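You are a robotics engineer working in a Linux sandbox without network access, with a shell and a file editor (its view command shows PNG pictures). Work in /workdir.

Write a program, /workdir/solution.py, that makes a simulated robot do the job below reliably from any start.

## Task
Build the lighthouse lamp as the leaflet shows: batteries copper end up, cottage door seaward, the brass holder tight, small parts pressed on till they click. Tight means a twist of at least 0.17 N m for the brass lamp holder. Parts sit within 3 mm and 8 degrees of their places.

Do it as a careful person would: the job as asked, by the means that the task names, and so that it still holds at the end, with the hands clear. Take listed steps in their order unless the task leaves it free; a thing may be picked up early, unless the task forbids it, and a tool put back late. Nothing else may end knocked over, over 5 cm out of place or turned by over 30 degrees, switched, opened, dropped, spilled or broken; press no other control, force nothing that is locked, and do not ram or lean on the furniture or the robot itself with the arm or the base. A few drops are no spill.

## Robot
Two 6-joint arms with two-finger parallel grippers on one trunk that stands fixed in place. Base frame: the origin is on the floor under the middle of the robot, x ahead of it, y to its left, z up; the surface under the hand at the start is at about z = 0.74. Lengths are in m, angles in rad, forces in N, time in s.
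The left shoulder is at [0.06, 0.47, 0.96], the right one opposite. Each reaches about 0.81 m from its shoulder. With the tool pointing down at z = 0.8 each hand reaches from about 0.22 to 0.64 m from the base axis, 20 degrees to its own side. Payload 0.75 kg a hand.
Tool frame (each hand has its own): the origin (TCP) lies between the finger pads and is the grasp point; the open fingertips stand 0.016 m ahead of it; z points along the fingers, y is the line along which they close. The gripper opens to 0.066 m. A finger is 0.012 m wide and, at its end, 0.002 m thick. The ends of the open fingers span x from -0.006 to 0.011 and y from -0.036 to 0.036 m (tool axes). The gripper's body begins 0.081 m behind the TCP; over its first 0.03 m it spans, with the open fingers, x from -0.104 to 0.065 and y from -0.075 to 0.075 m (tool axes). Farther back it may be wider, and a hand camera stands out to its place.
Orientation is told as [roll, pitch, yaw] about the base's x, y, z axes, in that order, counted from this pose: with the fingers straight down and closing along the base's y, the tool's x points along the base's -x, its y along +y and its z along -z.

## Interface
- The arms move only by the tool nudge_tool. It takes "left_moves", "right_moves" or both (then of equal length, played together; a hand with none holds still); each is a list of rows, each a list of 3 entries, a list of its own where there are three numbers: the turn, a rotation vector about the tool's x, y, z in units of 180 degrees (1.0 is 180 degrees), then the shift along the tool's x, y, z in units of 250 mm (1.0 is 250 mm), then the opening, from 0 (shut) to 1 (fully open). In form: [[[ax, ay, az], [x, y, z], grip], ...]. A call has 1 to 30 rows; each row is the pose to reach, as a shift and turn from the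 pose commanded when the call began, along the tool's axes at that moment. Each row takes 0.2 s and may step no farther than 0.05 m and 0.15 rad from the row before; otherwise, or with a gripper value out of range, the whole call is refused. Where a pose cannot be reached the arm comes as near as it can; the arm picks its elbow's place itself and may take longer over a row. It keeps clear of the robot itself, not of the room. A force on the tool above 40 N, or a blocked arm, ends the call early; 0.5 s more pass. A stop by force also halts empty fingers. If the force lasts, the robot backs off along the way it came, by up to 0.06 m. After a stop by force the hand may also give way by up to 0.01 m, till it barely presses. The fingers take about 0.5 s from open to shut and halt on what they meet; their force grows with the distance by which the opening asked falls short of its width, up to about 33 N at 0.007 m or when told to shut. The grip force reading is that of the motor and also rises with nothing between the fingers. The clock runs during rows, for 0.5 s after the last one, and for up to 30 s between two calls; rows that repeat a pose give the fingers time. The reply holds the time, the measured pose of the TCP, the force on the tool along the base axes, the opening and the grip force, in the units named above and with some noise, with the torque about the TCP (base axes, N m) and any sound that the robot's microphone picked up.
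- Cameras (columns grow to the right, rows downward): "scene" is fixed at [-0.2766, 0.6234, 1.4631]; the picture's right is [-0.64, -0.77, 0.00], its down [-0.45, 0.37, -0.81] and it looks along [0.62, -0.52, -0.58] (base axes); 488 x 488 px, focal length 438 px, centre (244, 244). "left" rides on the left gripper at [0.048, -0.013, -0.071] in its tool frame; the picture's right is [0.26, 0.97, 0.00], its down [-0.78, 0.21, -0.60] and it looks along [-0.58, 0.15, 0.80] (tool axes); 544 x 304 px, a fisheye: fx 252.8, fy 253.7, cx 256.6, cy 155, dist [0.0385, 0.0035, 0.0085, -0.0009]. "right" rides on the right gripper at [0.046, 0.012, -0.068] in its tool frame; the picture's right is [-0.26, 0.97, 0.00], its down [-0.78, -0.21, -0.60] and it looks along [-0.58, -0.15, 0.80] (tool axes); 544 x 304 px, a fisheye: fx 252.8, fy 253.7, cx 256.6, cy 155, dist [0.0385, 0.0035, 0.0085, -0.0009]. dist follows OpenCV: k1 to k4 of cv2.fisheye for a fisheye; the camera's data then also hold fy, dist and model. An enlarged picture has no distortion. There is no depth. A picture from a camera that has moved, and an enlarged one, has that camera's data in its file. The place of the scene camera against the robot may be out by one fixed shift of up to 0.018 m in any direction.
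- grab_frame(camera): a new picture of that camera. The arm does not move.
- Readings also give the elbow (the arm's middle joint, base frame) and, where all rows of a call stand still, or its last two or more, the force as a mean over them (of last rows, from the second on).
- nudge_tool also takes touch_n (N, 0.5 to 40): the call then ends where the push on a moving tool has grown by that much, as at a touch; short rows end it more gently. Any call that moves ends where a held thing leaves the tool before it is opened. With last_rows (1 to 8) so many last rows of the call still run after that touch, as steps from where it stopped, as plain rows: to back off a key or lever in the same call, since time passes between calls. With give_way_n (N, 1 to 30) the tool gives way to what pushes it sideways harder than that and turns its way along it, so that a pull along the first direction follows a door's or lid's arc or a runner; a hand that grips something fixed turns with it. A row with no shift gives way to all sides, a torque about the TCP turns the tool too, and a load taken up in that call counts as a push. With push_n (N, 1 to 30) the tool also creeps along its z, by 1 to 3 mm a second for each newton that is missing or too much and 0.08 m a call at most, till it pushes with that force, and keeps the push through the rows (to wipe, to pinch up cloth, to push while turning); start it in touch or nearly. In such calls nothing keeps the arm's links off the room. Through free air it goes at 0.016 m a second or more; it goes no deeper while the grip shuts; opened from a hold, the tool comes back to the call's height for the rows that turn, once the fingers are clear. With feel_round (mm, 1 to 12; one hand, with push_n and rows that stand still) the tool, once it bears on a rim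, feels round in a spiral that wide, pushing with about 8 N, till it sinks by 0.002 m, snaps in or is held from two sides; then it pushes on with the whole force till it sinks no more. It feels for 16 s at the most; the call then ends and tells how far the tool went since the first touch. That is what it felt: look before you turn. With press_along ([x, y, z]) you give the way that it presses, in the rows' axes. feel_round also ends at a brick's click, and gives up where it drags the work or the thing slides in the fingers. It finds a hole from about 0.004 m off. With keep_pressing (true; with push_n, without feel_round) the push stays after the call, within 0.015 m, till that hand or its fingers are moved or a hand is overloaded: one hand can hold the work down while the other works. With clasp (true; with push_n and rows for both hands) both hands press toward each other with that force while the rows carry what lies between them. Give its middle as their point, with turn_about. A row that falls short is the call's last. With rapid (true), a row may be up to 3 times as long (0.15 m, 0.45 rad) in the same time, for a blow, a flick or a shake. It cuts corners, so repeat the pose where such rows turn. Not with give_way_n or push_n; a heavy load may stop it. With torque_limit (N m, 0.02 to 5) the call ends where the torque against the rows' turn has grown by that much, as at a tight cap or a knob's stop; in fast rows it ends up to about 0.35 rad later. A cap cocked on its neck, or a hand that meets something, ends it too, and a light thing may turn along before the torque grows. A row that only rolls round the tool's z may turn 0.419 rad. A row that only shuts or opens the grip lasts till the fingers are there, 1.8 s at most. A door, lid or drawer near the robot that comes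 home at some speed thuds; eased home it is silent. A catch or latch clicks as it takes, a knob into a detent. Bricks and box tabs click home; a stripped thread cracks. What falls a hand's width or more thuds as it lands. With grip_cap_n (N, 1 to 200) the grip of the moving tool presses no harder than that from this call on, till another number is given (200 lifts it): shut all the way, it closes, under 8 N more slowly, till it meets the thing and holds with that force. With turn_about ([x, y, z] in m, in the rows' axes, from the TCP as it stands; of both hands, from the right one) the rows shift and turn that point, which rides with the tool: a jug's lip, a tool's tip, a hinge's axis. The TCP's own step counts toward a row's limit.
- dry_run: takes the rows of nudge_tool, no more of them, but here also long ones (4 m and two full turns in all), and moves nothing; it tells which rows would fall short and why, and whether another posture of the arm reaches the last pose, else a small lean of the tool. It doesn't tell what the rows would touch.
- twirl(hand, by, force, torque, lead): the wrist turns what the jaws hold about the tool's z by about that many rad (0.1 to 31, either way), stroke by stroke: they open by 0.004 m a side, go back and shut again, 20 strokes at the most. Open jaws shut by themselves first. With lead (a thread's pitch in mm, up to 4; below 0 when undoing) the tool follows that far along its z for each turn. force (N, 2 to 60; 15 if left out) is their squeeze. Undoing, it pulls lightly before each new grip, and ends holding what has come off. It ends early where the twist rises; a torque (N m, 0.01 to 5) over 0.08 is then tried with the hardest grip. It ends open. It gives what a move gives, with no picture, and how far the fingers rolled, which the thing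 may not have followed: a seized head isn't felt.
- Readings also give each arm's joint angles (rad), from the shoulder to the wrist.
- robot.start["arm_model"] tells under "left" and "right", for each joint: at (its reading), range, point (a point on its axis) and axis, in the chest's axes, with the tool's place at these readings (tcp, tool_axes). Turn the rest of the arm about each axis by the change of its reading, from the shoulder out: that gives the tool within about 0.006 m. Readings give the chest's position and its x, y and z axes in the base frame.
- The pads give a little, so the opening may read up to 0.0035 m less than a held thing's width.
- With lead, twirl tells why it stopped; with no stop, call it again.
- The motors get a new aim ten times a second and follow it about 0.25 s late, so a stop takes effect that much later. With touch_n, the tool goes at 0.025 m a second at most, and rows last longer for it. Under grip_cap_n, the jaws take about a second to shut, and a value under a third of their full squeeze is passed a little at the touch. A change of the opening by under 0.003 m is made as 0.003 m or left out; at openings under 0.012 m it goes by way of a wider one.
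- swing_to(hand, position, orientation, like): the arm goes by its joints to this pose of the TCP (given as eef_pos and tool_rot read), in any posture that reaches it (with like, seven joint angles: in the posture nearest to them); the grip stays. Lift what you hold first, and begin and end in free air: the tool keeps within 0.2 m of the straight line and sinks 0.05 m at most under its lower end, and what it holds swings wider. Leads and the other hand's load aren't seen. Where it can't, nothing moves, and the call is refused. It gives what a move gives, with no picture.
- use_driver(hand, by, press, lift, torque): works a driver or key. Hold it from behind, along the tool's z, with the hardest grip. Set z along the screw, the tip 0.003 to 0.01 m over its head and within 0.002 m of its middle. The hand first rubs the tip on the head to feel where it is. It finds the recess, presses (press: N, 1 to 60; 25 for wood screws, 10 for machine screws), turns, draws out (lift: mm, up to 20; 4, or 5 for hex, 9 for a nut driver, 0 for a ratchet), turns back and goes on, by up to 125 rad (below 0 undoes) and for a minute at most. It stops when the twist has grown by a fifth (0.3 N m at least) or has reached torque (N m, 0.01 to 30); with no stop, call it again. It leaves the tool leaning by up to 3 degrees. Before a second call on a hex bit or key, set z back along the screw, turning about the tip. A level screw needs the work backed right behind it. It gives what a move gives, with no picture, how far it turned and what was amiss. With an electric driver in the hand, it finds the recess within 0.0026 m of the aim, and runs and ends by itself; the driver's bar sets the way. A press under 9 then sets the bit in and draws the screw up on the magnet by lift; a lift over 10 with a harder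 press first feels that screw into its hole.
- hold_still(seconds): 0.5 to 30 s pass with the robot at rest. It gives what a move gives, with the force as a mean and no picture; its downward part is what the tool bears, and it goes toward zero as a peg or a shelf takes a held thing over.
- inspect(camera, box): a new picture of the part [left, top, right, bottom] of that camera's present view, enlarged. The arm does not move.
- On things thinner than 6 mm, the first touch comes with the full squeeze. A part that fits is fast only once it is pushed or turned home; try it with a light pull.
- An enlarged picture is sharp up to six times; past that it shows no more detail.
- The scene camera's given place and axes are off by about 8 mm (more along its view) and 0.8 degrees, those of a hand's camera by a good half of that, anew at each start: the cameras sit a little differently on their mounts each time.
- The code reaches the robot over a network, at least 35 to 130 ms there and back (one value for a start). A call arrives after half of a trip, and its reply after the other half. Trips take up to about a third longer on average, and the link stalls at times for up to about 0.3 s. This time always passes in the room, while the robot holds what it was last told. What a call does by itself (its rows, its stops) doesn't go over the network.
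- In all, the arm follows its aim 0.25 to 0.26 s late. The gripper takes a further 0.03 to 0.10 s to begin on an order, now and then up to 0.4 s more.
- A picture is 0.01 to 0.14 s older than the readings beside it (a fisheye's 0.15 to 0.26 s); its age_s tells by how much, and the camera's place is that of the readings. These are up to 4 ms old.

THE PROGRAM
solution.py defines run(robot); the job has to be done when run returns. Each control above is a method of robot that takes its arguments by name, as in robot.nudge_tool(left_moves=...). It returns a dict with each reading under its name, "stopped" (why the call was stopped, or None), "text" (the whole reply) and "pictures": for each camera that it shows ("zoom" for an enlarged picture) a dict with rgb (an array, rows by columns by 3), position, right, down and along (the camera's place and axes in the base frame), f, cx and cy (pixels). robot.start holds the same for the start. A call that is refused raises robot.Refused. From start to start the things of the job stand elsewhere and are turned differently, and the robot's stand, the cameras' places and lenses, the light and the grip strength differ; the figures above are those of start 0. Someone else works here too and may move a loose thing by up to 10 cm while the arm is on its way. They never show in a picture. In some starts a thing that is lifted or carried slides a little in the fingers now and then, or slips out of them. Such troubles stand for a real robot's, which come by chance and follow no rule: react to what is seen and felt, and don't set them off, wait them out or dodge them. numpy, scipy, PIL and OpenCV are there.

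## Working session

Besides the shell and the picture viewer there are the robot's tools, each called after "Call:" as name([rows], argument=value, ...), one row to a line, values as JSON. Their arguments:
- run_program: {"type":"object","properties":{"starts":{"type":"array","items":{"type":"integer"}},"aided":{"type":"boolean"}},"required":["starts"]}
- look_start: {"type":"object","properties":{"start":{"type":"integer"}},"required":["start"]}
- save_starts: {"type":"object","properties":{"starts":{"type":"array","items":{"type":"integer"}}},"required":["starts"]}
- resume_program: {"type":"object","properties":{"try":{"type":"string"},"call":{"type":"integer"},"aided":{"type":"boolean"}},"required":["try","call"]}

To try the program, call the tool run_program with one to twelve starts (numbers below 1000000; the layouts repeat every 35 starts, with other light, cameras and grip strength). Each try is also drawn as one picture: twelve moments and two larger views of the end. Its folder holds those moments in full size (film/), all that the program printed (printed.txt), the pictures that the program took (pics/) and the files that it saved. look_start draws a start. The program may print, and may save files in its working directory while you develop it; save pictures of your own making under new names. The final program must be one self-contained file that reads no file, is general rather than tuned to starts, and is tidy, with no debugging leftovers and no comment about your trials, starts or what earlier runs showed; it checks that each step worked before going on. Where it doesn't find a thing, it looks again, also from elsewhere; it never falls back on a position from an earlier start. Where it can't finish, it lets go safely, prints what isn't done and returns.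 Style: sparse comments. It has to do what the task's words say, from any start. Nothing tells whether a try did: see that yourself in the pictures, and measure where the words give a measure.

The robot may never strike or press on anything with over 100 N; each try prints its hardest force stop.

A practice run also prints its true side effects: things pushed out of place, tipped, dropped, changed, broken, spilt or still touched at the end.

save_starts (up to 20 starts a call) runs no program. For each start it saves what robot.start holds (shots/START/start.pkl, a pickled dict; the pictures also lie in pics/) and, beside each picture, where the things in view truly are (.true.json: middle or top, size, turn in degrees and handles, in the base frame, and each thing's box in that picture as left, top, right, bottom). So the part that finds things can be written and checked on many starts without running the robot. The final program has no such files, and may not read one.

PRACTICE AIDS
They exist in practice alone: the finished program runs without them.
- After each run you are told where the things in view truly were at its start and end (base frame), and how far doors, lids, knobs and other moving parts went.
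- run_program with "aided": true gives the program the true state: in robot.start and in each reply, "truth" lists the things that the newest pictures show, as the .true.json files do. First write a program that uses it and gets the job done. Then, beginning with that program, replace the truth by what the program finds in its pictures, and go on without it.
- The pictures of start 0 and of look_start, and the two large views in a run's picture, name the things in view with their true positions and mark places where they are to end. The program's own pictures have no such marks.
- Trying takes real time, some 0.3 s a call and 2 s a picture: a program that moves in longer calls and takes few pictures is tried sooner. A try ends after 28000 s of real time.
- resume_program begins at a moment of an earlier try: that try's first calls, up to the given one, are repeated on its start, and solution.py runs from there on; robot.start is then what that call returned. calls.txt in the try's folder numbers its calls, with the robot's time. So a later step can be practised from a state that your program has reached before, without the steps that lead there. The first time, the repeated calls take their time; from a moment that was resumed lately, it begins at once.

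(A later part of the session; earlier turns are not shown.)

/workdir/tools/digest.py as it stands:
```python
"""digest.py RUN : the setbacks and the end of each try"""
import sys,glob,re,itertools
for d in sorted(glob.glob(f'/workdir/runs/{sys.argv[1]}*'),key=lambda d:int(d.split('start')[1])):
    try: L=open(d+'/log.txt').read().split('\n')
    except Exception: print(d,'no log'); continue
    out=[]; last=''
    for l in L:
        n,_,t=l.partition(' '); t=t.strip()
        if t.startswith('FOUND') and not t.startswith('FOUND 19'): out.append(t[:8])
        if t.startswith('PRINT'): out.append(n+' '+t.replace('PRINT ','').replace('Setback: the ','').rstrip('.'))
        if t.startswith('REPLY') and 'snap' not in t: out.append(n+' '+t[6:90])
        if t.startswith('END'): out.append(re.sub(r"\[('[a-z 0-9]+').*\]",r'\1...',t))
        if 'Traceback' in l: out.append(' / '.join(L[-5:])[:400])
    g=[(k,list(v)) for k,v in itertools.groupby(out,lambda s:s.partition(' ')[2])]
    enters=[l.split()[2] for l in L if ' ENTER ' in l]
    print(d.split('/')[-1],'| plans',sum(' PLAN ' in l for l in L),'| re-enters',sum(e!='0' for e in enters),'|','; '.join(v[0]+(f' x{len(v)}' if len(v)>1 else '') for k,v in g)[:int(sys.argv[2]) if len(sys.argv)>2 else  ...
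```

Call:
run_program(starts=[76,51,52,53,54,55,56,57,58])

```text
start 76: the program ran to its end; ended at 1558 s after 867 calls; force stops 0; side effects: none; picture: runs/055_start76/film.png
truly, at the start (base frame, m): tower ring middle [0.387, 0.423, 0.754], turned 23.0 degrees; tower ring middle [0.291, 0.408, 0.754], turned 27.0 degrees; tower ring middle [0.528, 0.435, 0.754], turned 154.0 degrees; tower ring middle [0.543, 0.269, 0.754], turned -1.0 degrees; tower ring middle [0.463, 0.613, 0.754], turned 34.0 degrees; night light battery middle [0.578, -0.215, 0.765], turned -84.0 degrees; night light battery middle [0.564, 0.047, 0.765], turned 84.0 degrees; night light battery middle [0.307, -0.088, 0.765], turned -109.0 degrees; lighthouse gallery middle [0.25, 0.312, 0.749], turned 8.0 degrees; lantern glass middle [0.26, 0.509, 0.767], turned 39.0 degrees; lantern dome middle [0.409, 0.515, 0.759], turned 142.0 degrees; toy cottage middle [0.254, 0.113, 0.769], turned -131.0 degrees; cottage roof middle [0.457, -0.362, 0.758], turned 123.0 degrees; brass lamp holder middle [0.559, 0.157, 0.751], turned 112.0 degrees; night light bulb middle [0.333, -0.148, 0.748], turned 92.0 degrees; brass finial middle [0.378, 0.281, 0.747], turned 174.0 degrees
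truly, at the end (base frame, m): tower ring middle [0.426, 0.161, 0.782], turned 172.0 degrees; tower ring middle [0.425, 0.161, 0.804], turned 167.0 degrees; tower ring middle [0.425, 0.162, 0.826], turned -60.0 degrees; tower ring middle [0.425, 0.162, 0.848], turned 153.0 degrees; tower ring middle [0.425, 0.162, 0.87], turned -39.0 degrees; night light battery middle [0.428, 0.081, 0.787], turned 153.0 degrees; lighthouse gallery middle [0.425, 0.161, 0.887], turned -108.0 degrees; lantern glass middle [0.425, 0.162, 0.917], turned -62.0 degrees; lantern dome middle [0.424, 0.162, 0.956], turned -38.0 degrees; toy cottage middle [0.427, 0.058, 0.791], turned -92.0 degrees; cottage roof middle [0.427, 0.058, 0.832], turned 88.0 degrees; brass lamp holder middle [0.426, 0.16, 0.901], turned 20.0 degrees; brass finial middle [0.424, 0.162, 0.977], turned -179.0 degrees; toy buoy middle [0.36, 0.119, 0.777], turned 170.0 degrees; chimney pot middle [0.427, 0.058, 0.853], turned -79.0 degrees; toy boat middle [0.361, 0.057, 0.773], turned 87.0 degrees

start 51: the program ran to its end; ended at 1513 s after 859 calls; force stops 0; side effects: none; picture: runs/055_start51/film.png
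truly, at the start (base frame, m): tower ring middle [0.29, 0.145, 0.754], turned -168.0 degrees; tower ring middle [0.264, 0.325, 0.754], turned 73.0 degrees; tower ring middle [0.713, 0.324, 0.754], turned 71.0 degrees; tower ring middle [0.367, 0.293, 0.754], turned -125.0 degrees; tower ring middle [0.529, 0.494, 0.754], turned -82.0 degrees; night light battery middle [0.499, -0.301, 0.765], turned -178.0 degrees; night light battery middle [0.436, -0.09, 0.765], turned -160.0 degrees; night light battery middle [0.63, -0.121, 0.765], turned 26.0 degrees; lighthouse gallery middle [0.621, 0.255, 0.749], turned -169.0 degrees; lantern glass middle [0.447, 0.328, 0.767], turned -167.0 degrees; lantern dome middle [0.341, 0.438, 0.759], turned -98.0 degrees; toy cottage middle [0.363, -0.348, 0.769], turned -79.0 degrees; cottage roof middle [0.427, -0.2, 0.758], turned 22.0 degrees; brass lamp holder middle [0.515, -0.093, 0.751], turned -34.0 degrees; night light bulb middle [0.572, -0.107, 0.748], turned -31.0 degrees; brass finial middle [0.331, 0.052, 0.747], turned -173.0 degrees
truly, at the end (base frame, m): tower ring middle [0.477, 0.108, 0.782], turned -118.0 degrees; tower ring middle [0.476, 0.109, 0.804], turned 119.0 degrees; tower ring middle [0.475, 0.11, 0.826], turned 124.0 degrees; tower ring middle [0.475, 0.11, 0.848], turned -43.0 degrees; tower ring middle [0.476, 0.109, 0.87], turned -36.0 degrees; night light battery middle [0.481, -0.017, 0.787], turned -16.0 degrees; night light battery middle [0.482, 0.027, 0.787], turned 148.0 degrees; lighthouse gallery middle [0.476, 0.109, 0.887], turned 140.0 degrees; lantern glass middle [0.475, 0.109, 0.917], turned 52.0 degrees; lantern dome middle [0.474, 0.109, 0.956], turned -9.0 degrees; toy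 cottage middle [0.481, 0.006, 0.791], turned -90.0 degrees; cottage roof middle [0.481, 0.006, 0.832], turned 90.0 degrees; brass lamp holder middle [0.477, 0.108, 0.901], turned -71.0 degrees; night light bulb middle [0.477, 0.108, 0.919], turned -102.0 degrees; brass finial middle [0.474, 0.109, 0.977], turned -92.0 degrees; toy buoy middle [0.413, 0.064, 0.777], turned -46.0 degrees

start 52: the program ran to its end; ended at 1575 s after 883 calls; force stops 0; side effects: none; picture: runs/055_start52/film.png
truly, at the start (base frame, m): tower ring middle [0.518, 0.128, 0.754], turned -146.0 degrees; tower ring middle [0.381, 0.132, 0.754], turned 5.0 degrees; tower ring middle [0.401, 0.388, 0.754], turned -27.0 degrees; tower ring middle [0.547, 0.012, 0.754], turned -42.0 degrees; tower ring middle [0.242, 0.251, 0.754], turned -141.0 degrees; night light battery middle [0.449, -0.301, 0.765], turned -174.0 degrees; night light battery middle [0.362, -0.363, 0.765], turned 20.0 degrees; night light battery middle [0.215, -0.428, 0.765], turned 2.0 degrees; lighthouse gallery middle [0.504, 0.43, 0.749], turned 76.0 degrees; lantern glass middle [0.402, 0.283, 0.767], turned -140.0 degrees; lantern dome middle [0.241, 0.139, 0.759], turned 175.0 degrees; toy cottage middle [0.351, -0.277, 0.769], turned -35.0 degrees; cottage roof middle [0.351, -0.492, 0.758], turned -167.0 degrees; brass lamp holder middle [0.494, -0.191, 0.751], turned 6.0 degrees; night light bulb middle [0.567, -0.139, 0.748], turned -96.0 degrees; brass finial middle [0.271, -0.343, 0.747], turned -63.0 degrees
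truly, at the end (base frame, m): tower ring middle [0.428, 0.008, 0.782], turned -160.0 degrees; tower ring middle [0.428, 0.007, 0.804], turned 66.0 degrees; tower ring middle [0.428, 0.007, 0.826], turned 80.0 degrees; tower ring middle [0.429, 0.008, 0.87], turned 91.0 degrees; night light battery middle [0.436, -0.072, 0.787], turned -176.0 degrees; lighthouse gallery middle [0.429, 0.009, 0.887], turned 150.0 degrees; lantern glass middle [0.428, 0.009, 0.917], turned -55.0 degrees; lantern dome middle [0.428, 0.009, 0.956], turned -66.0 degrees; toy cottage middle [0.436, -0.093, 0.791], turned -89.0 degrees; cottage roof middle [0.436, -0.093, 0.832], turned 91.0 degrees; brass lamp holder middle [0.429, 0.008, 0.901], turned -63.0 degrees; night light bulb middle [0.429, 0.008, 0.919], turned -165.0 degrees; brass finial middle [0.428, 0.009, 0.977], turned 178.0 degrees; toy buoy middle [0.366, -0.038, 0.777], turned 43.0 degrees; chimney pot middle [0.436, -0.093, 0.853], turned -54.0 degrees; toy boat middle [0.37, -0.1, 0.773], turned 91.0 degrees

start 53: the program ran to its end; ended at 1540 s after 839 calls; force stops 0; side effects: none; picture: runs/055_start53/film.png
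truly, at the start (base frame, m): tower ring middle [0.54, 0.206, 0.754], turned 114.0 degrees; tower ring middle [0.354, 0.215, 0.754], turned -84.0 degrees; tower ring middle [0.523, 0.462, 0.754], turned -168.0 degrees; tower ring middle [0.638, 0.044, 0.754], turned 176.0 degrees; tower ring middle [0.328, 0.417, 0.754], turned -174.0 degrees; night light battery middle [0.628, -0.146, 0.765], turned -174.0 degrees; night light battery middle [0.352, -0.179, 0.765], turned -116.0 degrees; night light battery middle [0.417, -0.397, 0.765], turned -60.0 degrees; lighthouse gallery middle [0.46, 0.294, 0.749], turned 78.0 degrees; lantern glass middle [0.28, 0.329, 0.767], turned -68.0 degrees; lantern dome middle [0.261, 0.146, 0.759], turned 169.0 degrees; toy cottage middle [0.459, -0.244, 0.769], turned -93.0 degrees; cottage roof middle [0.347, -0.347, 0.758], turned -105.0 degrees; brass lamp holder middle [0.336, 0.105, 0.751], turned 6.0 degrees; night light bulb middle [0.559, -0.378, 0.748], turned -25.0 degrees; toy buoy middle [0.259, -0.006, 0.748], turned -125.0 degrees
truly, at the end (base frame, m): tower ring middle [0.477, 0.057, 0.782], turned 102.0 degrees; tower ring middle [0.475, 0.057, 0.804], turned -48.0 degrees; tower ring middle [0.475, 0.057, 0.826], turned -62.0 degrees; tower ring middle [0.475, 0.057, 0.848], turned -145.0 degrees; tower ring middle [0.475, 0.057, 0.87], turned -62.0 degrees; lighthouse gallery middle [0.476, 0.057, 0.887], turned -175.0 degrees; lantern glass middle [0.475, 0.057, 0.917], turned 42.0 degrees; lantern dome middle [0.476, 0.058, 0.956], turned -70.0 degrees; toy cottage middle [0.484, -0.045, 0.791], turned -89.0 degrees; cottage roof middle [0.484, -0.045, 0.832], turned 91.0 degrees; brass lamp holder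 middle [0.477, 0.057, 0.901], turned 141.0 degrees; night light bulb middle [0.477, 0.057, 0.919], turned 176.0 degrees; brass finial middle [0.476, 0.058, 0.977], turned 176.0 degrees; toy buoy middle [0.413, 0.012, 0.777], turned 79.0 degrees; chimney pot middle [0.484, -0.045, 0.853], turned -173.0 degrees; toy boat middle [0.417, -0.05, 0.773], turned 89.0 degrees

start 54: the program ran to its end; ended at 1513 s after 855 calls; force stops 0; side effects: none; picture: runs/055_start54/film.png
truly, at the start (base frame, m): tower ring middle [0.443, 0.458, 0.754], turned 33.0 degrees; tower ring middle [0.25, 0.243, 0.754], turned -122.0 degrees; tower ring middle [0.34, 0.34, 0.754], turned -29.0 degrees; tower ring middle [0.669, 0.339, 0.754], turned -76.0 degrees; tower ring middle [0.491, 0.231, 0.754], turned -91.0 degrees; night light battery middle [0.358, -0.147, 0.765], turned -173.0 degrees; night light battery middle [0.441, -0.116, 0.765], turned -28.0 degrees; night light battery middle [0.225, -0.141, 0.765], turned -141.0 degrees; lighthouse gallery middle [0.411, 0.237, 0.749], turned 69.0 degrees; lantern glass middle [0.511, 0.302, 0.767], turned 174.0 degrees; lantern dome middle [0.279, 0.427, 0.759], turned -175.0 degrees; toy cottage middle [0.573, 0.015, 0.769], turned 83.0 degrees; cottage roof middle [0.38, -0.229, 0.758], turned -6.0 degrees; brass lamp holder middle [0.595, 0.128, 0.751], turned 0.0 degrees; night light bulb middle [0.292, 0.053, 0.748], turned -60.0 degrees; brass finial middle [0.345, 0.253, 0.747], turned 49.0 degrees
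truly, at the end (base frame, m): tower ring middle [0.428, 0.106, 0.782], turned 15.0 degrees; tower ring middle [0.428, 0.106, 0.804], turned -66.0 degrees; tower ring middle [0.428, 0.106, 0.826], turned 135.0 degrees; tower ring middle [0.428, 0.106, 0.848], turned 156.0 degrees; tower ring middle [0.428, 0.106, 0.87], turned 74.0 degrees; night light battery middle [0.433, 0.003, 0.787], turned 97.0 degrees; night light battery middle [0.433, 0.026, 0.787], turned -106.0 degrees; lighthouse gallery middle [0.428, 0.106, 0.887], turned 0.0 degrees; lantern glass middle [0.428, 0.106, 0.917], turned -103.0 degrees; lantern dome middle [0.428, 0.107, 0.956], turned -74.0 degrees; toy cottage middle [0.433, 0.003, 0.791], turned -90.0 degrees; cottage roof middle [0.433, 0.003, 0.832], turned -90.0 degrees; brass lamp holder middle [0.428, 0.106, 0.901], turned 59.0 degrees; night light bulb middle [0.428, 0.106, 0.919], turned -157.0 degrees; brass finial middle [0.428, 0.107, 0.977], turned -163.0 degrees; toy buoy middle [0.364, 0.062, 0.777], turned -28.0 degrees

start 55: the program ran to its end; ended at 1509 s after 872 calls; force stops 0; side effects: none; picture: runs/055_start55/film.png
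truly, at the start (base frame, m): tower ring middle [0.612, 0.295, 0.754], turned 106.0 degrees; tower ring middle [0.308, 0.181, 0.754], turned 58.0 degrees; tower ring middle [0.603, 0.395, 0.754], turned 13.0 degrees; tower ring middle [0.605, 0.492, 0.754], turned 179.0 degrees; tower ring middle [0.309, 0.097, 0.754], turned 105.0 degrees; night light battery middle [0.55, -0.132, 0.765], turned 144.0 degrees; night light battery middle [0.578, -0.092, 0.765], turned 92.0 degrees; night light battery middle [0.34, -0.09, 0.765], turned -46.0 degrees; lighthouse gallery middle [0.398, 0.168, 0.749], turned -14.0 degrees; lantern glass middle [0.47, 0.452, 0.767], turned -30.0 degrees; lantern dome middle [0.468, 0.347, 0.759], turned -12.0 degrees; toy cottage middle [0.556, 0.188, 0.769], turned -120.0 degrees; cottage roof middle [0.463, -0.289, 0.758], turned 143.0 degrees; brass lamp holder middle [0.407, 0.346, 0.751], turned 84.0 degrees; night light bulb middle [0.615, -0.162, 0.748], turned -2.0 degrees; brass finial middle [0.472, 0.218, 0.747], turned -10.0 degrees
truly, at the end (base frame, m): tower ring middle [0.479, 0.057, 0.782], turned -22.0 degrees; tower ring middle [0.479, 0.057, 0.804], turned 114.0 degrees; tower ring middle [0.478, 0.056, 0.826], turned 88.0 degrees; tower ring middle [0.478, 0.056, 0.848], turned 79.0 degrees; tower ring middle [0.479, 0.056, 0.87], turned -1.0 degrees; night light battery middle [0.485, -0.067, 0.787], turned 107.0 degrees; lighthouse gallery middle [0.479, 0.056, 0.887], turned 104.0 degrees; lantern glass middle [0.478, 0.057, 0.917], turned -178.0 degrees; lantern dome middle [0.478, 0.057, 0.956], turned -151.0 degrees; toy cottage middle [0.485, -0.045, 0.791], turned -90.0 degrees; cottage roof middle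 [0.484, -0.046, 0.832], turned 90.0 degrees; brass lamp holder middle [0.479, 0.057, 0.901], turned 148.0 degrees; brass finial middle [0.478, 0.057, 0.977], turned -155.0 degrees; toy buoy middle [0.415, 0.013, 0.777], turned -104.0 degrees; chimney pot middle [0.484, -0.046, 0.853], turned -174.0 degrees; toy boat middle [0.418, -0.049, 0.773], turned -91.0 degrees

start 56: the program ran to its end; ended at 1644 s after 898 calls; force stops 0; side effects: none; picture: runs/055_start56/film.png
truly, at the start (base frame, m): tower ring middle [0.626, 0.392, 0.754], turned 164.0 degrees; tower ring middle [0.477, 0.299, 0.754], turned 91.0 degrees; tower ring middle [0.492, 0.559, 0.754], turned 120.0 degrees; tower ring middle [0.295, 0.234, 0.754], turned 115.0 degrees; tower ring middle [0.404, 0.343, 0.754], turned -59.0 degrees; night light battery middle [0.482, -0.134, 0.765], turned 97.0 degrees; night light battery middle [0.288, -0.068, 0.765], turned -160.0 degrees; night light battery middle [0.456, -0.211, 0.765], turned 143.0 degrees; lighthouse gallery middle [0.378, 0.262, 0.749], turned 164.0 degrees; lantern glass middle [0.579, 0.581, 0.767], turned 160.0 degrees; lantern dome middle [0.264, 0.493, 0.759], turned 167.0 degrees; toy cottage middle [0.372, -0.257, 0.769], turned -174.0 degrees; cottage roof middle [0.414, -0.118, 0.758], turned 103.0 degrees; brass lamp holder middle [0.27, 0.431, 0.751], turned -36.0 degrees; night light bulb middle [0.432, -0.318, 0.748], turned 46.0 degrees; brass finial middle [0.551, 0.419, 0.747], turned -36.0 degrees
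truly, at the end (base frame, m): tower ring middle [0.476, 0.158, 0.782], turned 115.0 degrees; tower ring middle [0.475, 0.159, 0.804], turned 115.0 degrees; tower ring middle [0.474, 0.159, 0.826], turned 55.0 degrees; tower ring middle [0.474, 0.159, 0.848], turned 164.0 degrees; tower ring middle [0.475, 0.159, 0.87], turned 76.0 degrees; night light battery middle [0.482, 0.077, 0.787], turned 154.0 degrees; lighthouse gallery middle [0.476, 0.158, 0.887], turned -153.0 degrees; lantern glass middle [0.475, 0.158, 0.917], turned 48.0 degrees; lantern dome middle [0.475, 0.159, 0.956], turned 46.0 degrees; toy cottage middle [0.482, 0.056, 0.791], turned -90.0 degrees; cottage roof middle [0.481, 0.057, 0.832], turned 90.0 degrees; brass lamp holder middle [0.477, 0.158, 0.901], turned 109.0 degrees; brass finial middle [0.475, 0.159, 0.977], turned 108.0 degrees; toy buoy middle [0.413, 0.114, 0.777], turned -71.0 degrees; chimney pot middle [0.481, 0.057, 0.853], turned -152.0 degrees; toy boat middle [0.416, 0.052, 0.773], turned -91.0 degrees

start 57: the program ran to its end; ended at 1646 s after 882 calls; force stops 0; side effects: none; picture: runs/055_start57/film.png
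truly, at the start (base frame, m): tower ring middle [0.269, 0.365, 0.754], turned -75.0 degrees; tower ring middle [0.49, 0.427, 0.754], turned 72.0 degrees; tower ring middle [0.501, 0.314, 0.754], turned -22.0 degrees; tower ring middle [0.233, 0.1, 0.754], turned 108.0 degrees; tower ring middle [0.58, 0.474, 0.754], turned -94.0 degrees; night light battery middle [0.298, -0.028, 0.765], turned -62.0 degrees; night light battery middle [0.517, 0.07, 0.765], turned 147.0 degrees; night light battery middle [0.433, -0.262, 0.765], turned -58.0 degrees; lighthouse gallery middle [0.279, 0.213, 0.749], turned 25.0 degrees; lantern glass middle [0.392, 0.486, 0.767], turned 89.0 degrees; lantern dome middle [0.289, 0.54, 0.759], turned -94.0 degrees; toy cottage middle [0.696, -0.159, 0.769], turned -4.0 degrees; cottage roof middle [0.378, -0.127, 0.758], turned -142.0 degrees; brass lamp holder middle [0.576, 0.069, 0.751], turned 59.0 degrees; night light bulb middle [0.585, 0.184, 0.748], turned 90.0 degrees; brass finial middle [0.237, -0.005, 0.747], turned 155.0 degrees
truly, at the end (base frame, m): tower ring middle [0.432, 0.156, 0.782], turned -68.0 degrees; tower ring middle [0.432, 0.155, 0.804], turned 39.0 degrees; tower ring middle [0.432, 0.155, 0.826], turned 125.0 degrees; tower ring middle [0.433, 0.155, 0.848], turned -27.0 degrees; tower ring middle [0.433, 0.155, 0.87], turned 20.0 degrees; night light battery middle [0.435, 0.055, 0.787], turned -111.0 degrees; night light battery middle [0.436, 0.077, 0.787], turned -154.0 degrees; lighthouse gallery middle [0.433, 0.155, 0.887], turned -138.0 degrees; lantern glass middle [0.433, 0.156, 0.917], turned 7.0 degrees; lantern dome middle [0.433, 0.157, 0.956], turned 81.0 degrees; toy cottage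 middle [0.436, 0.053, 0.791], turned -91.0 degrees; cottage roof middle [0.435, 0.053, 0.832], turned -91.0 degrees; brass lamp holder middle [0.432, 0.156, 0.901], turned -9.0 degrees; brass finial middle [0.433, 0.157, 0.977], turned 178.0 degrees; toy buoy middle [0.367, 0.113, 0.777], turned 10.0 degrees; chimney pot middle [0.435, 0.053, 0.853], turned -63.0 degrees

start 58: the program ran to its end; ended at 1764 s after 967 calls; force stops 0; side effects: none; picture: runs/055_start58/film.png
truly, at the start (base frame, m): tower ring middle [0.551, 0.093, 0.754], turned -162.0 degrees; tower ring middle [0.458, 0.218, 0.754], turned 111.0 degrees; tower ring middle [0.343, 0.171, 0.754], turned -1.0 degrees; tower ring middle [0.573, -0.137, 0.754], turned -65.0 degrees; tower ring middle [0.249, -0.024, 0.754], turned 105.0 degrees; night light battery middle [0.543, -0.06, 0.765], turned 172.0 degrees; night light battery middle [0.263, -0.164, 0.765], turned -170.0 degrees; night light battery middle [0.287, -0.108, 0.765], turned -100.0 degrees; lighthouse gallery middle [0.228, 0.075, 0.749], turned 169.0 degrees; lantern glass middle [0.525, 0.418, 0.767], turned -55.0 degrees; lantern dome middle [0.458, 0.122, 0.759], turned 78.0 degrees; toy cottage middle [0.388, -0.274, 0.769], turned -177.0 degrees; cottage roof middle [0.281, -0.422, 0.758], turned 69.0 degrees; brass lamp holder middle [0.31, 0.078, 0.751], turned -14.0 degrees; night light bulb middle [0.461, -0.258, 0.748], turned 167.0 degrees; brass finial middle [0.196, -0.276, 0.747], turned -78.0 degrees
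truly, at the end (base frame, m): tower ring middle [0.433, 0.005, 0.782], turned 174.0 degrees; tower ring middle [0.433, 0.005, 0.804], turned 127.0 degrees; tower ring middle [0.433, 0.004, 0.826], turned -63.0 degrees; tower ring middle [0.433, 0.004, 0.848], turned -47.0 degrees; tower ring middle [0.433, 0.005, 0.87], turned -25.0 degrees; night light battery middle [0.436, -0.119, 0.787], turned -76.0 degrees; night light battery middle [0.436, -0.097, 0.787], turned 0.0 degrees; lighthouse gallery middle [0.432, 0.005, 0.887], turned -67.0 degrees; lantern glass middle [0.431, 0.005, 0.917], turned 169.0 degrees; lantern dome middle [0.431, 0.005, 0.956], turned 172.0 degrees; toy cottage middle [0.436, -0.097, 0.791], turned -91.0 degrees; cottage roof middle [0.435, -0.097, 0.832], turned -91.0 degrees; brass lamp holder middle [0.433, 0.006, 0.901], turned 111.0 degrees; night light bulb middle [0.433, 0.006, 0.919], turned -72.0 degrees; brass finial middle [0.431, 0.005, 0.977], turned 159.0 degrees; toy buoy middle [0.368, -0.037, 0.777], turned -19.0 degrees
```

```bash
cd /workdir && python3 tools/digest.py 055 600; grep -h "settled after" runs/055_*/log.txt | awk '{print $4}' | sort -n | uniq -c | tr '\n' ';'
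```

```text
055_start51 | plans 20 | re-enters 2 | 548 gallery is not seen in its place; END [] 3599 s real 124 s cpu 385 MB
055_start52 | plans 24 | re-enters 1 | 198 buoy has moved; 499 ring 43 is not where it was; END [] 3494 s real 125 s cpu 375 MB
055_start53 | plans 24 | re-enters 0 | END [] 3468 s real 137 s cpu 383 MB
055_start54 | plans 24 | re-enters 0 | 184 buoy has moved; 837 nudge_tool None heard: pop; 851 nudge_tool stopped in row 5 (left hand): the held thing left the tool; the commanded; END [] 3523 s real 148 s cpu 381 MB
055_start55 | plans 23 | re-enters 0 | END [] 3419 s real 131 s cpu 385 MB
055_start56 | plans 22 | re-enters 4 | 101 buoy has moved; 565 gallery is not seen in its place; END [] 4561 s real 134 s cpu 375 MB
055_start57 | plans 22 | re-enters 1 | 103 buoy has moved; 112 buoy was missed; 116 buoy is not where it was; 149 buoy has moved; END [] 3598 s real 154 s cpu 385 MB
055_start58 | plans 26 | re-enters 0 | 285 nudge_tool stopped in row 5 (right hand): the held thing left the tool; the commande; 285 right arm was held up; 841 finial cannot be brought to its place; END [] 3971 s real 179 s cpu 632 MB
055_start76 | plans 22 | re-enters 4 | END [] 3897 s real 119 s cpu 380 MB
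    109 0;     90 1;     44 2;     31 3;     12 4;     14 5;      2 6;
```

```bash
cd /workdir; f(){ awk -v a=$2 -v b=$3 '$1>=a && $1<=b' runs/055_start$1/log.txt | grep -v "TROUBLE in adv\|PRINT\|line z" | cut -c1-${4:-190}; echo ----; }; f 54 815 856; f 57 98 152; f 58 99 100; f 58 800 900 | head -40
```

```text
815   SEATED dome 0.97 [0.3, 0.2, 0.1] [0.2, -0.2, -0.0] []
816 CHECKPOINT 18 dome t 1434.5
816 PLAN finial [345.0, 248.0, 747.0] 90 left lean -30 halt None 0.1s
818   refit finial 0.9 [0.5, 1.8, 1.5] [0.8, -0.7, -2.0] up [-1.    0.    0.02]
820     settled after 0 [-0.7, -0.5, -0.5]
824   hold 0.9 122 w 13.0 [-0.8, -0.8, 0.3] [0.1, 0.1, -0.1] at [2.3, -0.8, 11.5] lean -29
826   hold 0.9 123 w 13.0 [-0.1, 0.1, 0.2] [0.0, -0.1, -0.0] at [2.2, -0.7, 11.7] lean 60
827   base 0.0 0 [0.0, 0.0, 0.0] [0.0, 0.0, -0.0]
829   hold 0.91 124 w 13.0 [0.0, -0.0, -0.0] [-0.0, -0.0, -0.0] at [2.2, -0.7, 11.7] lean 60
829   base 0.0 0 [0.0, 0.0, 0.0] [0.0, 0.0, -0.0]
832     sink z 246.8 err [-0.0, 1.1, -2.2] [0.5, 0.2, 0.2] [1.0, -1.0, 4.0]
832   ENTER 0 True [-0.0, 1.1, 1.8] [0.5, 0.2, 0.2] [1.0, -1.0, 4.0]
833     press 4 z 244.6 err [0.2, 0.2, -0.5] [-0.1, 0.1, 0.3] [-1.0, 0.0, 9.0] w 13.0
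834     press 8 z 244.2 err [0.5, -0.3, -0.2] [-0.2, 0.1, 0.1] [1.0, -1.0, 14.0] w 13.0
835     press 12 z 244.0 err [0.3, -0.2, 0.0] [-0.1, 0.2, 0.0] [0.0, 0.0, 16.0] w 13.0
836    REPLY nudge_tool None heard: snap
836     press 16 z 244.0 err [0.2, 0.0, -1.0] [-0.4, 0.3, 0.1] [2.0, -2.0, 19.0] w 13.0
837    REPLY nudge_tool None heard: pop
837     press 1 z 243.0 err [0.0, -0.3, 0.1] [0.2, 0.0, -0.1] [-1.0, 0.0, 5.0] w 13.0
838   hold 0.92 125 w 13.0 [-0.2, -0.1, -0.4] [-0.4, -1.5, 0.4] at [2.1, -0.8, 11.3] lean 59
838   HOME True 0.0 ['snap', 'pop']
841   SEATED finial 0.93 [0.0, -0.6, 0.8] [1.1, -1.6, 0.0] ['snap', 'pop']
841   OVER left [ 0.   -0.09 -1.  ]
843   SEATED finial 0.96 [-0.8, -1.7, 2.5] [0.7, -0.2, 0.0] ['snap', 'pop']
846     settled after 1 [0.7, -0.1, -0.6]
848     press 8 0.0 z 263.3 err [-0.8, 0.6, -1.2] [0.2, 0.3, 0.2] [-2.0, 2.0, 9.0] w 7.2
849     press 14 1.4 z 262.1 err [-0.4, 0.2, -1.0] [0.1, 0.5, 0.2] [-1.0, 2.0, 16.0] w 7.3
850    REPLY nudge_tool None heard: snap
850     press 19 1.9 z 261.1 err [-0.5, 0.6, -0.9] [0.1, 0.5, 0.0] [-0.0, 1.0, 22.0] w 7.2
851    REPLY nudge_tool stopped in row 5 (left hand): the held thing left the tool; the commanded pose is now the measured one stopped in row 5 (left hand): the held thing left the tool; the
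851     press 1 z 260.2 err [1.2, -1.2, 4.0] [-0.6, -0.6, 0.1] [-1.0, 2.0, 7.0] w 6.8
853 CHECKPOINT 19 finial t 1506.9
855 END [] 3523 s real 148 s cpu 381 MB
----
99 base [420.4, 93.5] -0.012663725079097085 [[1.5, 2.2, -5.0, -37.7, -60.4, 2.5], [-4.7, 3.6, 0.1, -33.6, -14.2, -62.8]]
99 FOUND 19 chimney:1.00 holder:0.94 cottage:0.97 roof:0.94 dome:0.95 ring 43:0.90 boat:0.89 ring 55:0.93 bulb:0.90 battery:0.86 battery:0.85 finial:0.96 ring 47:0.93 ring 51:0.88 ring 59:0.
100 CHECKPOINT 0  t 198.2
100 HAUL buoy [216.0, 242.0, 750.0] 91 ('left', 'lean', -30, 'closing', array([ 0.01,  0.21, -0.98]), 'at', [6.0, -3.0, 14.0], 0.05) 0.6s
103   refit buoy 0.95 [-1.5, -1.6, 3.2] [18.1, 7.3, 2.9] up [-0.94  0.01 -0.34]
105   base 0.97 831 [-0.1, -0.2, -0.0] [0.0, 0.0, 0.1]
105 HAUL buoy [215.0, 242.0, 748.0] 110 ('left', 'lean', -38, 'closing', array([ 0.32,  0.42, -0.85]), 'at', [5.0, -4.0, 7.0], 0.05) 0.3s
107   refit buoy 0.88 [0.3, 0.1, 0.4] [0.0, -0.0, 0.0] up [-0.94  0.01 -0.34]
109     settled after 0 [-0.1, 0.3, -0.0]
114   base 0.87 751 [0.0, 0.0, 0.0] [-0.0, 0.0, -0.0]
114 HAUL buoy [215.0, 242.0, 748.0] 110 ('left', 'lean', -30, 'closing', array([ 0.34,  0.26, -0.91]), 'at', [3.0, -2.0, 16.0], 0.05) 0.3s
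116   TROUBLE in confirm : the buoy is not where it was
118   base 0.97 832 [0.1, -0.1, 0.1] [0.0, 0.0, 0.0]
120   SOUGHT [('buoy', [254.0, 239.0, 750.0], 90, np.float64(0.94))] missing []
120 PLAN battery [528.0, 62.0, 765.0] 1 left lean 16 halt None 0.2s
122   refit battery 0.86 [-0.3, -0.4, -1.3] [0.3, 0.8, 0.0] up [-0.  0.  1.]
127     settled after 3 [0.2, 0.1, 0.4]
131   hold 0.87 352 w 12.6 [0.3, -0.5, -1.2] [-0.7, -0.0, -0.3] at [5.4, -0.5, 4.9] lean 15
133   hold 0.88 345 w 12.6 [0.1, 0.0, -0.1] [-0.2, 0.1, -0.7] at [5.5, -0.5, 4.9] lean 15
134   base 0.98 502 [-0.7, 0.1, -0.3] [-0.0, -0.1, -0.1]
136   hold 0.85 332 w 12.6 [0.0, -0.0, -0.0] [0.1, 0.0, -0.0] at [5.6, -0.6, 4.8] lean 15
136   base 0.93 171 [-0.0, 0.0, 0.1] [-0.1, -0.0, -0.0]
138   ENTER 0 True [-0.1, 1.4, 10.2] [-0.0, 0.1, 0.2] [-4.0, 5.0, 0.0]
140     press 4 z 64.4 err [0.2, 0.9, -2.9] [-0.1, 0.4, 0.5] [-1.0, 2.0, 2.0] w 12.6
141     press 8 z 61.5 err [0.3, 1.0, -0.3] [-0.1, 0.4, 0.5] [0.0, -0.0, 11.0] w 12.6
142     press 1 z 61.2 err [0.0, -0.2, -0.2] [-0.1, 0.0, -0.0] [-1.0, 1.0, 3.0] w 12.6
143   hold 0.73 232 w 12.6 [-0.3, 0.1, 0.4] [0.1, 1.7, 0.6] at [5.3, -0.5, 5.3] lean 15
143   HOME True -0.7 []
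146   SEATED battery 0.89 [-0.9, 0.6, -0.6] [-1.5, 1.2, 0.0] []
147 CHECKPOINT 1 battery t 290.9
147 HAUL buoy [254.0, 239.0, 750.0] 90 ('left', 'lean', -15, 'closing', array([-0.01,  0.01, -1.  ]), 'at', [6.0, -2.0, 15.0], 0.05) 0.4s
149   refit buoy 0.99 [-4.3, -0.4, 3.1] [18.3, -10.2, 13.1] up [-0.94  0.04 -0.35]
151   base 0.97 809 [0.5, -0.2, 0.1] [0.0, 0.0, 0.1]
----
99 CHECKPOINT 0  t 196.1
99 PLAN battery [543.0, -63.0, 765.0] 0 right lean 15 halt None 0.3s
----
800   base 0.8 231 [-0.2, 0.7, -0.1] [0.1, -0.2, -0.0]
803   hold 0.94 685 w 40.5 [0.0, -0.0, -0.1] [-0.0, 0.0, -0.4] at [4.5, -1.2, 7.4] lean 15
803   base 0.7 109 [0.2, -0.4, -0.4] [0.1, -0.2, 0.1]
805     sink z 203.3 err [-0.8, 0.5, -3.3] [0.4, 0.2, -0.4] [1.0, -1.0, 3.0]
805   ENTER 0 True [-0.8, 0.5, -0.3] [0.4, 0.2, -0.4] [1.0, -1.0, 3.0]
806     press 4 z 200.0 err [-0.5, 0.0, -0.2] [0.3, 0.0, -0.2] [1.0, -1.0, 11.0] w 40.5
807     press 8 z 199.8 err [-0.5, 0.2, 0.0] [0.4, 0.0, -0.2] [-1.0, 2.0, 9.0] w 40.5
808     press 1 z 199.8 err [0.2, 0.2, 0.8] [0.2, 0.1, -0.1] [-4.0, 5.0, -1.0] w 40.5
809   hold 0.94 629 w 40.5 [0.1, -0.0, -0.2] [0.3, -0.4, 0.3] at [4.6, -1.2, 7.2] lean 15
809   HOME True 0.4 []
812   SEATED glass 0.95 [-0.3, 0.0, -0.3] [-0.1, 0.0, 0.0] []
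813 CHECKPOINT 17 glass t 1499.0
813 PLAN dome [459.0, 120.0, 759.0] 0 left lean 15 halt None 0.2s
815   refit dome 0.97 [-2.3, 1.2, -1.5] [-0.1, -0.1, 0.0] up [-0. -0.  1.]
817     settled after 0 [-0.2, 0.2, 0.6]
821   hold 0.99 586 w 48.3 [0.7, -1.1, -0.4] [-0.2, -0.1, -0.5] at [5.8, -1.1, 6.4] lean 15
823   hold 0.98 573 w 48.3 [1.6, -0.0, 4.5] [0.6, -2.0, 0.2] at [7.5, -1.1, 10.9] lean 16
824   base 0.79 223 [0.0, 0.4, -0.1] [0.1, 0.0, -0.0]
826   hold 0.99 587 w 48.3 [-0.0, -0.0, 0.0] [0.1, 0.0, 0.4] at [7.4, -1.1, 10.9] lean 13
826   base 0.71 53 [-0.8, -0.5, 0.1] [-0.2, 0.1, -0.2]
831     sink z 225.3 err [-2.6, 1.0, -2.0] [0.3, 0.3, -0.0] [5.0, -5.0, 1.0]
831   ENTER 0 True [-2.6, 1.0, 1.0] [0.3, 0.3, -0.0] [5.0, -5.0, 1.0]
832     press 4 z 223.3 err [-1.6, 0.3, -2.0] [0.2, 0.2, -0.1] [-5.0, 5.0, 3.0] w 48.3
833     press 8 z 221.3 err [-1.5, 0.3, -0.1] [0.3, 0.4, -0.0] [-4.0, 5.0, 8.0] w 48.3
834     press 1 z 221.2 err [-0.5, 0.8, 1.7] [0.2, -0.0, -0.1] [-4.0, 5.0, -1.0] w 48.3
835   hold 0.99 589 w 48.3 [-0.0, 0.0, -0.0] [0.0, -0.6, 0.1] at [7.4, -1.1, 10.9] lean 13
835   HOME True 0.8 []
838   SEATED dome 0.99 [-1.4, 0.2, -1.0] [-0.1, -0.1, -0.0] []
839 CHECKPOINT 18 dome t 1542.5
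839 PLAN finial [194.0, -278.0, 747.0] 90 NONE 0.0s
841   refit finial 0.85 [-0.6, 2.5, 0.6] [-0.6, -0.2, -4.9] up [-1.    0.    0.01]
841 PLAN finial [193.0, -276.0, 747.0] 90 NONE 0.0s
841 HAUL finial [193.0, -276.0, 747.0] 90 None 0.3s
841 TIGHT finial [193.0, -276.0, 747.0] 90 None 2.4s
843   base 0.88 223 [0.7, -0.0, -0.8] [0.0, -0.1, 0.1]
845   SEATED dome 0.98 [-2.2, 0.2, -0.7] [-0.1, 0.1, 0.0] []
----
```

```bash
cd /workdir && ls && wc -l src/* && cat tools/build.py && awk '$1>=845' runs/055_start58/log.txt | cut -c1-220 | head -80
```

```text
exp
pics
runs
shots
solution.py
src
src_038
src_040
src_042
src_044
src_046
start0
tools
v
   103 src/a_geo.py
    99 src/b_mesh.py
   181 src/c_parts.py
   179 src/d_view.py
   219 src/e_arm.py
   102 src/f_see.py
   103 src/g_room.py
   182 src/h_plan.py
   222 src/i_survey.py
   247 src/j_hands.py
   367 src/k_job.py
  2004 total
"""build.py [out] : joins the sources and checks names"""
import glob,ast,builtins,sys,re,symtable
text="\n\n\n".join(open(f).read().strip("\n") for f in sorted(glob.glob('/workdir/src/*.py')))+"\n"
top=symtable.symtable(text,'s','exec'); known={s.get_name() for s in top.get_symbols() if s.is_assigned() or s.is_imported() or s.is_namespace()}|set(dir(builtins))
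def walk(t):
    for s in t.get_symbols():
        if s.is_global() and s.is_referenced() and s.get_name() not in known: print('undefined',s.get_name(),'in',t.get_name())
    for c in t.get_children(): walk(c)
walk(top); tree=ast.parse(text)
for n in ast.walk(tree):
    if isinstance(n,(ast.FunctionDef,ast.ClassDef)) and not n.name.startswith('__') and len(re.findall(r'\b'+n.name+r'\b',text))<2: print('never used',n.name)
defined={n.name for n in ast.walk(tree) if isinstance(n,ast.FunctionDef)}|{n.attr for n in ast.walk(tree) if isinstance(n,ast.Attribute) and isinstance(n.ctx,ast.Store)}|{n.id for n in ast.walk(tree) if isinstance(n,ast.Name) and isinstance(n.ctx,ast.Store)}
for n in ast.walk(tree):
    if isinstance(n,ast.Attribute) and isinstance(n.value,ast.Name) and n.value.id in('self','arm','thing','seat','kind','view') and n.attr not in defined: print('no attribute',n.attr,n.lineno)
print(text.count('\n'),'lines, longest',max(map(len,text.split('\n'))))
if sys.argv[1:]: open(sys.argv[1],'w').write(text)
845   SEATED dome 0.98 [-2.2, 0.2, -0.7] [-0.1, 0.1, 0.0] []
917   SOUGHT [('finial', [194.0, -279.0, 747.0], 90, np.float64(0.86))] missing []
920   refit finial 0.87 [1.9, -0.5, 2.0] [-1.0, -0.2, -0.9] up [-1.   -0.    0.02]
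920 PLAN finial [196.0, -279.0, 747.0] 89 NONE 0.1s
920 HAUL finial [196.0, -279.0, 747.0] 89 ('right', 'lean', -38, 'closing', array([-0.02,  0.04, -1.  ]), 'at', [3.0, -2.0, 10.0], 0.042) 0.3s
922   refit finial 0.89 [-0.9, 0.4, 0.4] [0.1, 0.0, 0.0] up [-1.   -0.    0.02]
925     settled after 1 [0.1, 0.3, -0.3]
927     line z 39.1 err [-0.3, -0.3, 0.2] [-0.2, 0.1, 0.2] [2.0, 2.0, -3.0]
927   UNLOAD finial w 19.7
929     line z 20.1 err [1.2, 0.4, 0.3] [-0.1, -0.2, -0.1] [-2.0, 0.0, 2.0]
930     line z 14.1 err [0.1, 0.9, -0.2] [-0.0, -0.2, 0.1] [-3.0, 1.0, 2.0]
934   refit finial 0.7 [0.8, -0.3, -1.5] [-0.1, 0.2, -0.7] up [-1.   -0.    0.02]
934 PLAN finial [421.0, -470.0, 747.0] 89 right lean -29 halt None 0.0s
936   refit finial 0.89 [-0.2, -0.3, -1.2] [0.0, -0.0, 0.2] up [-1.   -0.    0.02]
939     settled after 1 [-0.8, 0.4, -0.2]
942     line z 39.0 err [-1.0, -0.1, -1.0] [-0.1, 0.1, 0.1] [2.0, -0.0, -3.0]
943   hold 0.92 134 w 12.8 [1.5, 0.1, 1.2] [0.1, 0.1, -0.2] at [5.0, 0.1, 13.2] lean -29
946   hold 0.92 137 w 12.8 [-0.0, -0.0, 0.1] [-0.1, 0.2, 0.2] at [5.0, 0.1, 13.4] lean 60
947   base 0.92 19 [-0.8, -0.4, 0.2] [-0.0, 0.0, -0.3]
948     line z 266.0 err [0.2, 1.2, -0.3] [0.0, 0.1, 0.0] [0.0, 0.0, 1.0]
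949   hold 0.92 137 w 12.8 [-0.0, -0.0, 0.0] [-0.0, -0.1, -0.1] at [5.0, 0.1, 13.4] lean 60
949   base 0.0 0 [0.0, 0.0, 0.0] [0.0, 0.0, 0.0]
950     line z 257.0 err [0.9, -1.2, -3.0] [-0.2, 0.1, 0.2] [0.0, 2.0, 1.0]
951     line z 256.5 err [1.2, -2.3, -1.1] [-0.3, -0.1, -0.3] [-2.0, -5.0, -1.0]
952     line z 256.0 err [0.2, -0.5, 0.4] [-0.1, -0.0, -0.2] [-1.0, -2.0, 0.0]
953     sink z 250.0 err [-0.5, -0.8, -3.4] [-0.5, 0.1, 0.3] [-0.0, -0.0, 3.0]
953   ENTER 0 True [-0.5, -0.8, 0.6] [-0.5, 0.1, 0.3] [-0.0, -0.0, 3.0]
954     press 4 z 246.7 err [-0.4, -0.6, -0.3] [-0.1, 0.0, 0.1] [0.0, 2.0, 8.0] w 12.8
955     press 8 z 246.4 err [-0.3, -0.4, -0.1] [0.0, 0.0, -0.1] [-0.0, -1.0, 12.0] w 12.8
956     press 12 z 246.3 err [-0.7, -0.4, -0.5] [0.3, 0.4, -0.0] [1.0, 2.0, 16.0] w 12.6
957     press 16 z 245.8 err [-0.7, -0.8, -1.5] [0.5, 0.6, -0.0] [0.0, 1.0, 17.0] w 12.6
958    REPLY nudge_tool None heard: snap
958     press 20 z 244.3 err [-0.4, -0.8, -1.6] [0.3, 0.9, -0.1] [1.0, -1.0, 23.0] w 12.6
959     press 1 z 242.8 err [-0.4, -0.5, 0.4] [0.3, 0.1, -0.1] [0.0, 1.0, 3.0] w 12.6
960   hold 0.89 127 w 12.6 [-2.2, 0.1, -1.6] [-0.1, -2.1, 0.1] at [2.8, 0.2, 11.8] lean 59
960   HOME True 0.5 ['snap']
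963   SEATED finial 0.9 [-0.4, -0.7, 0.2] [0.3, -1.9, 0.0] ['snap']
964 CHECKPOINT 19 finial t 1754.2
967 END [] 3971 s real 179 s cpu 632 MB
```

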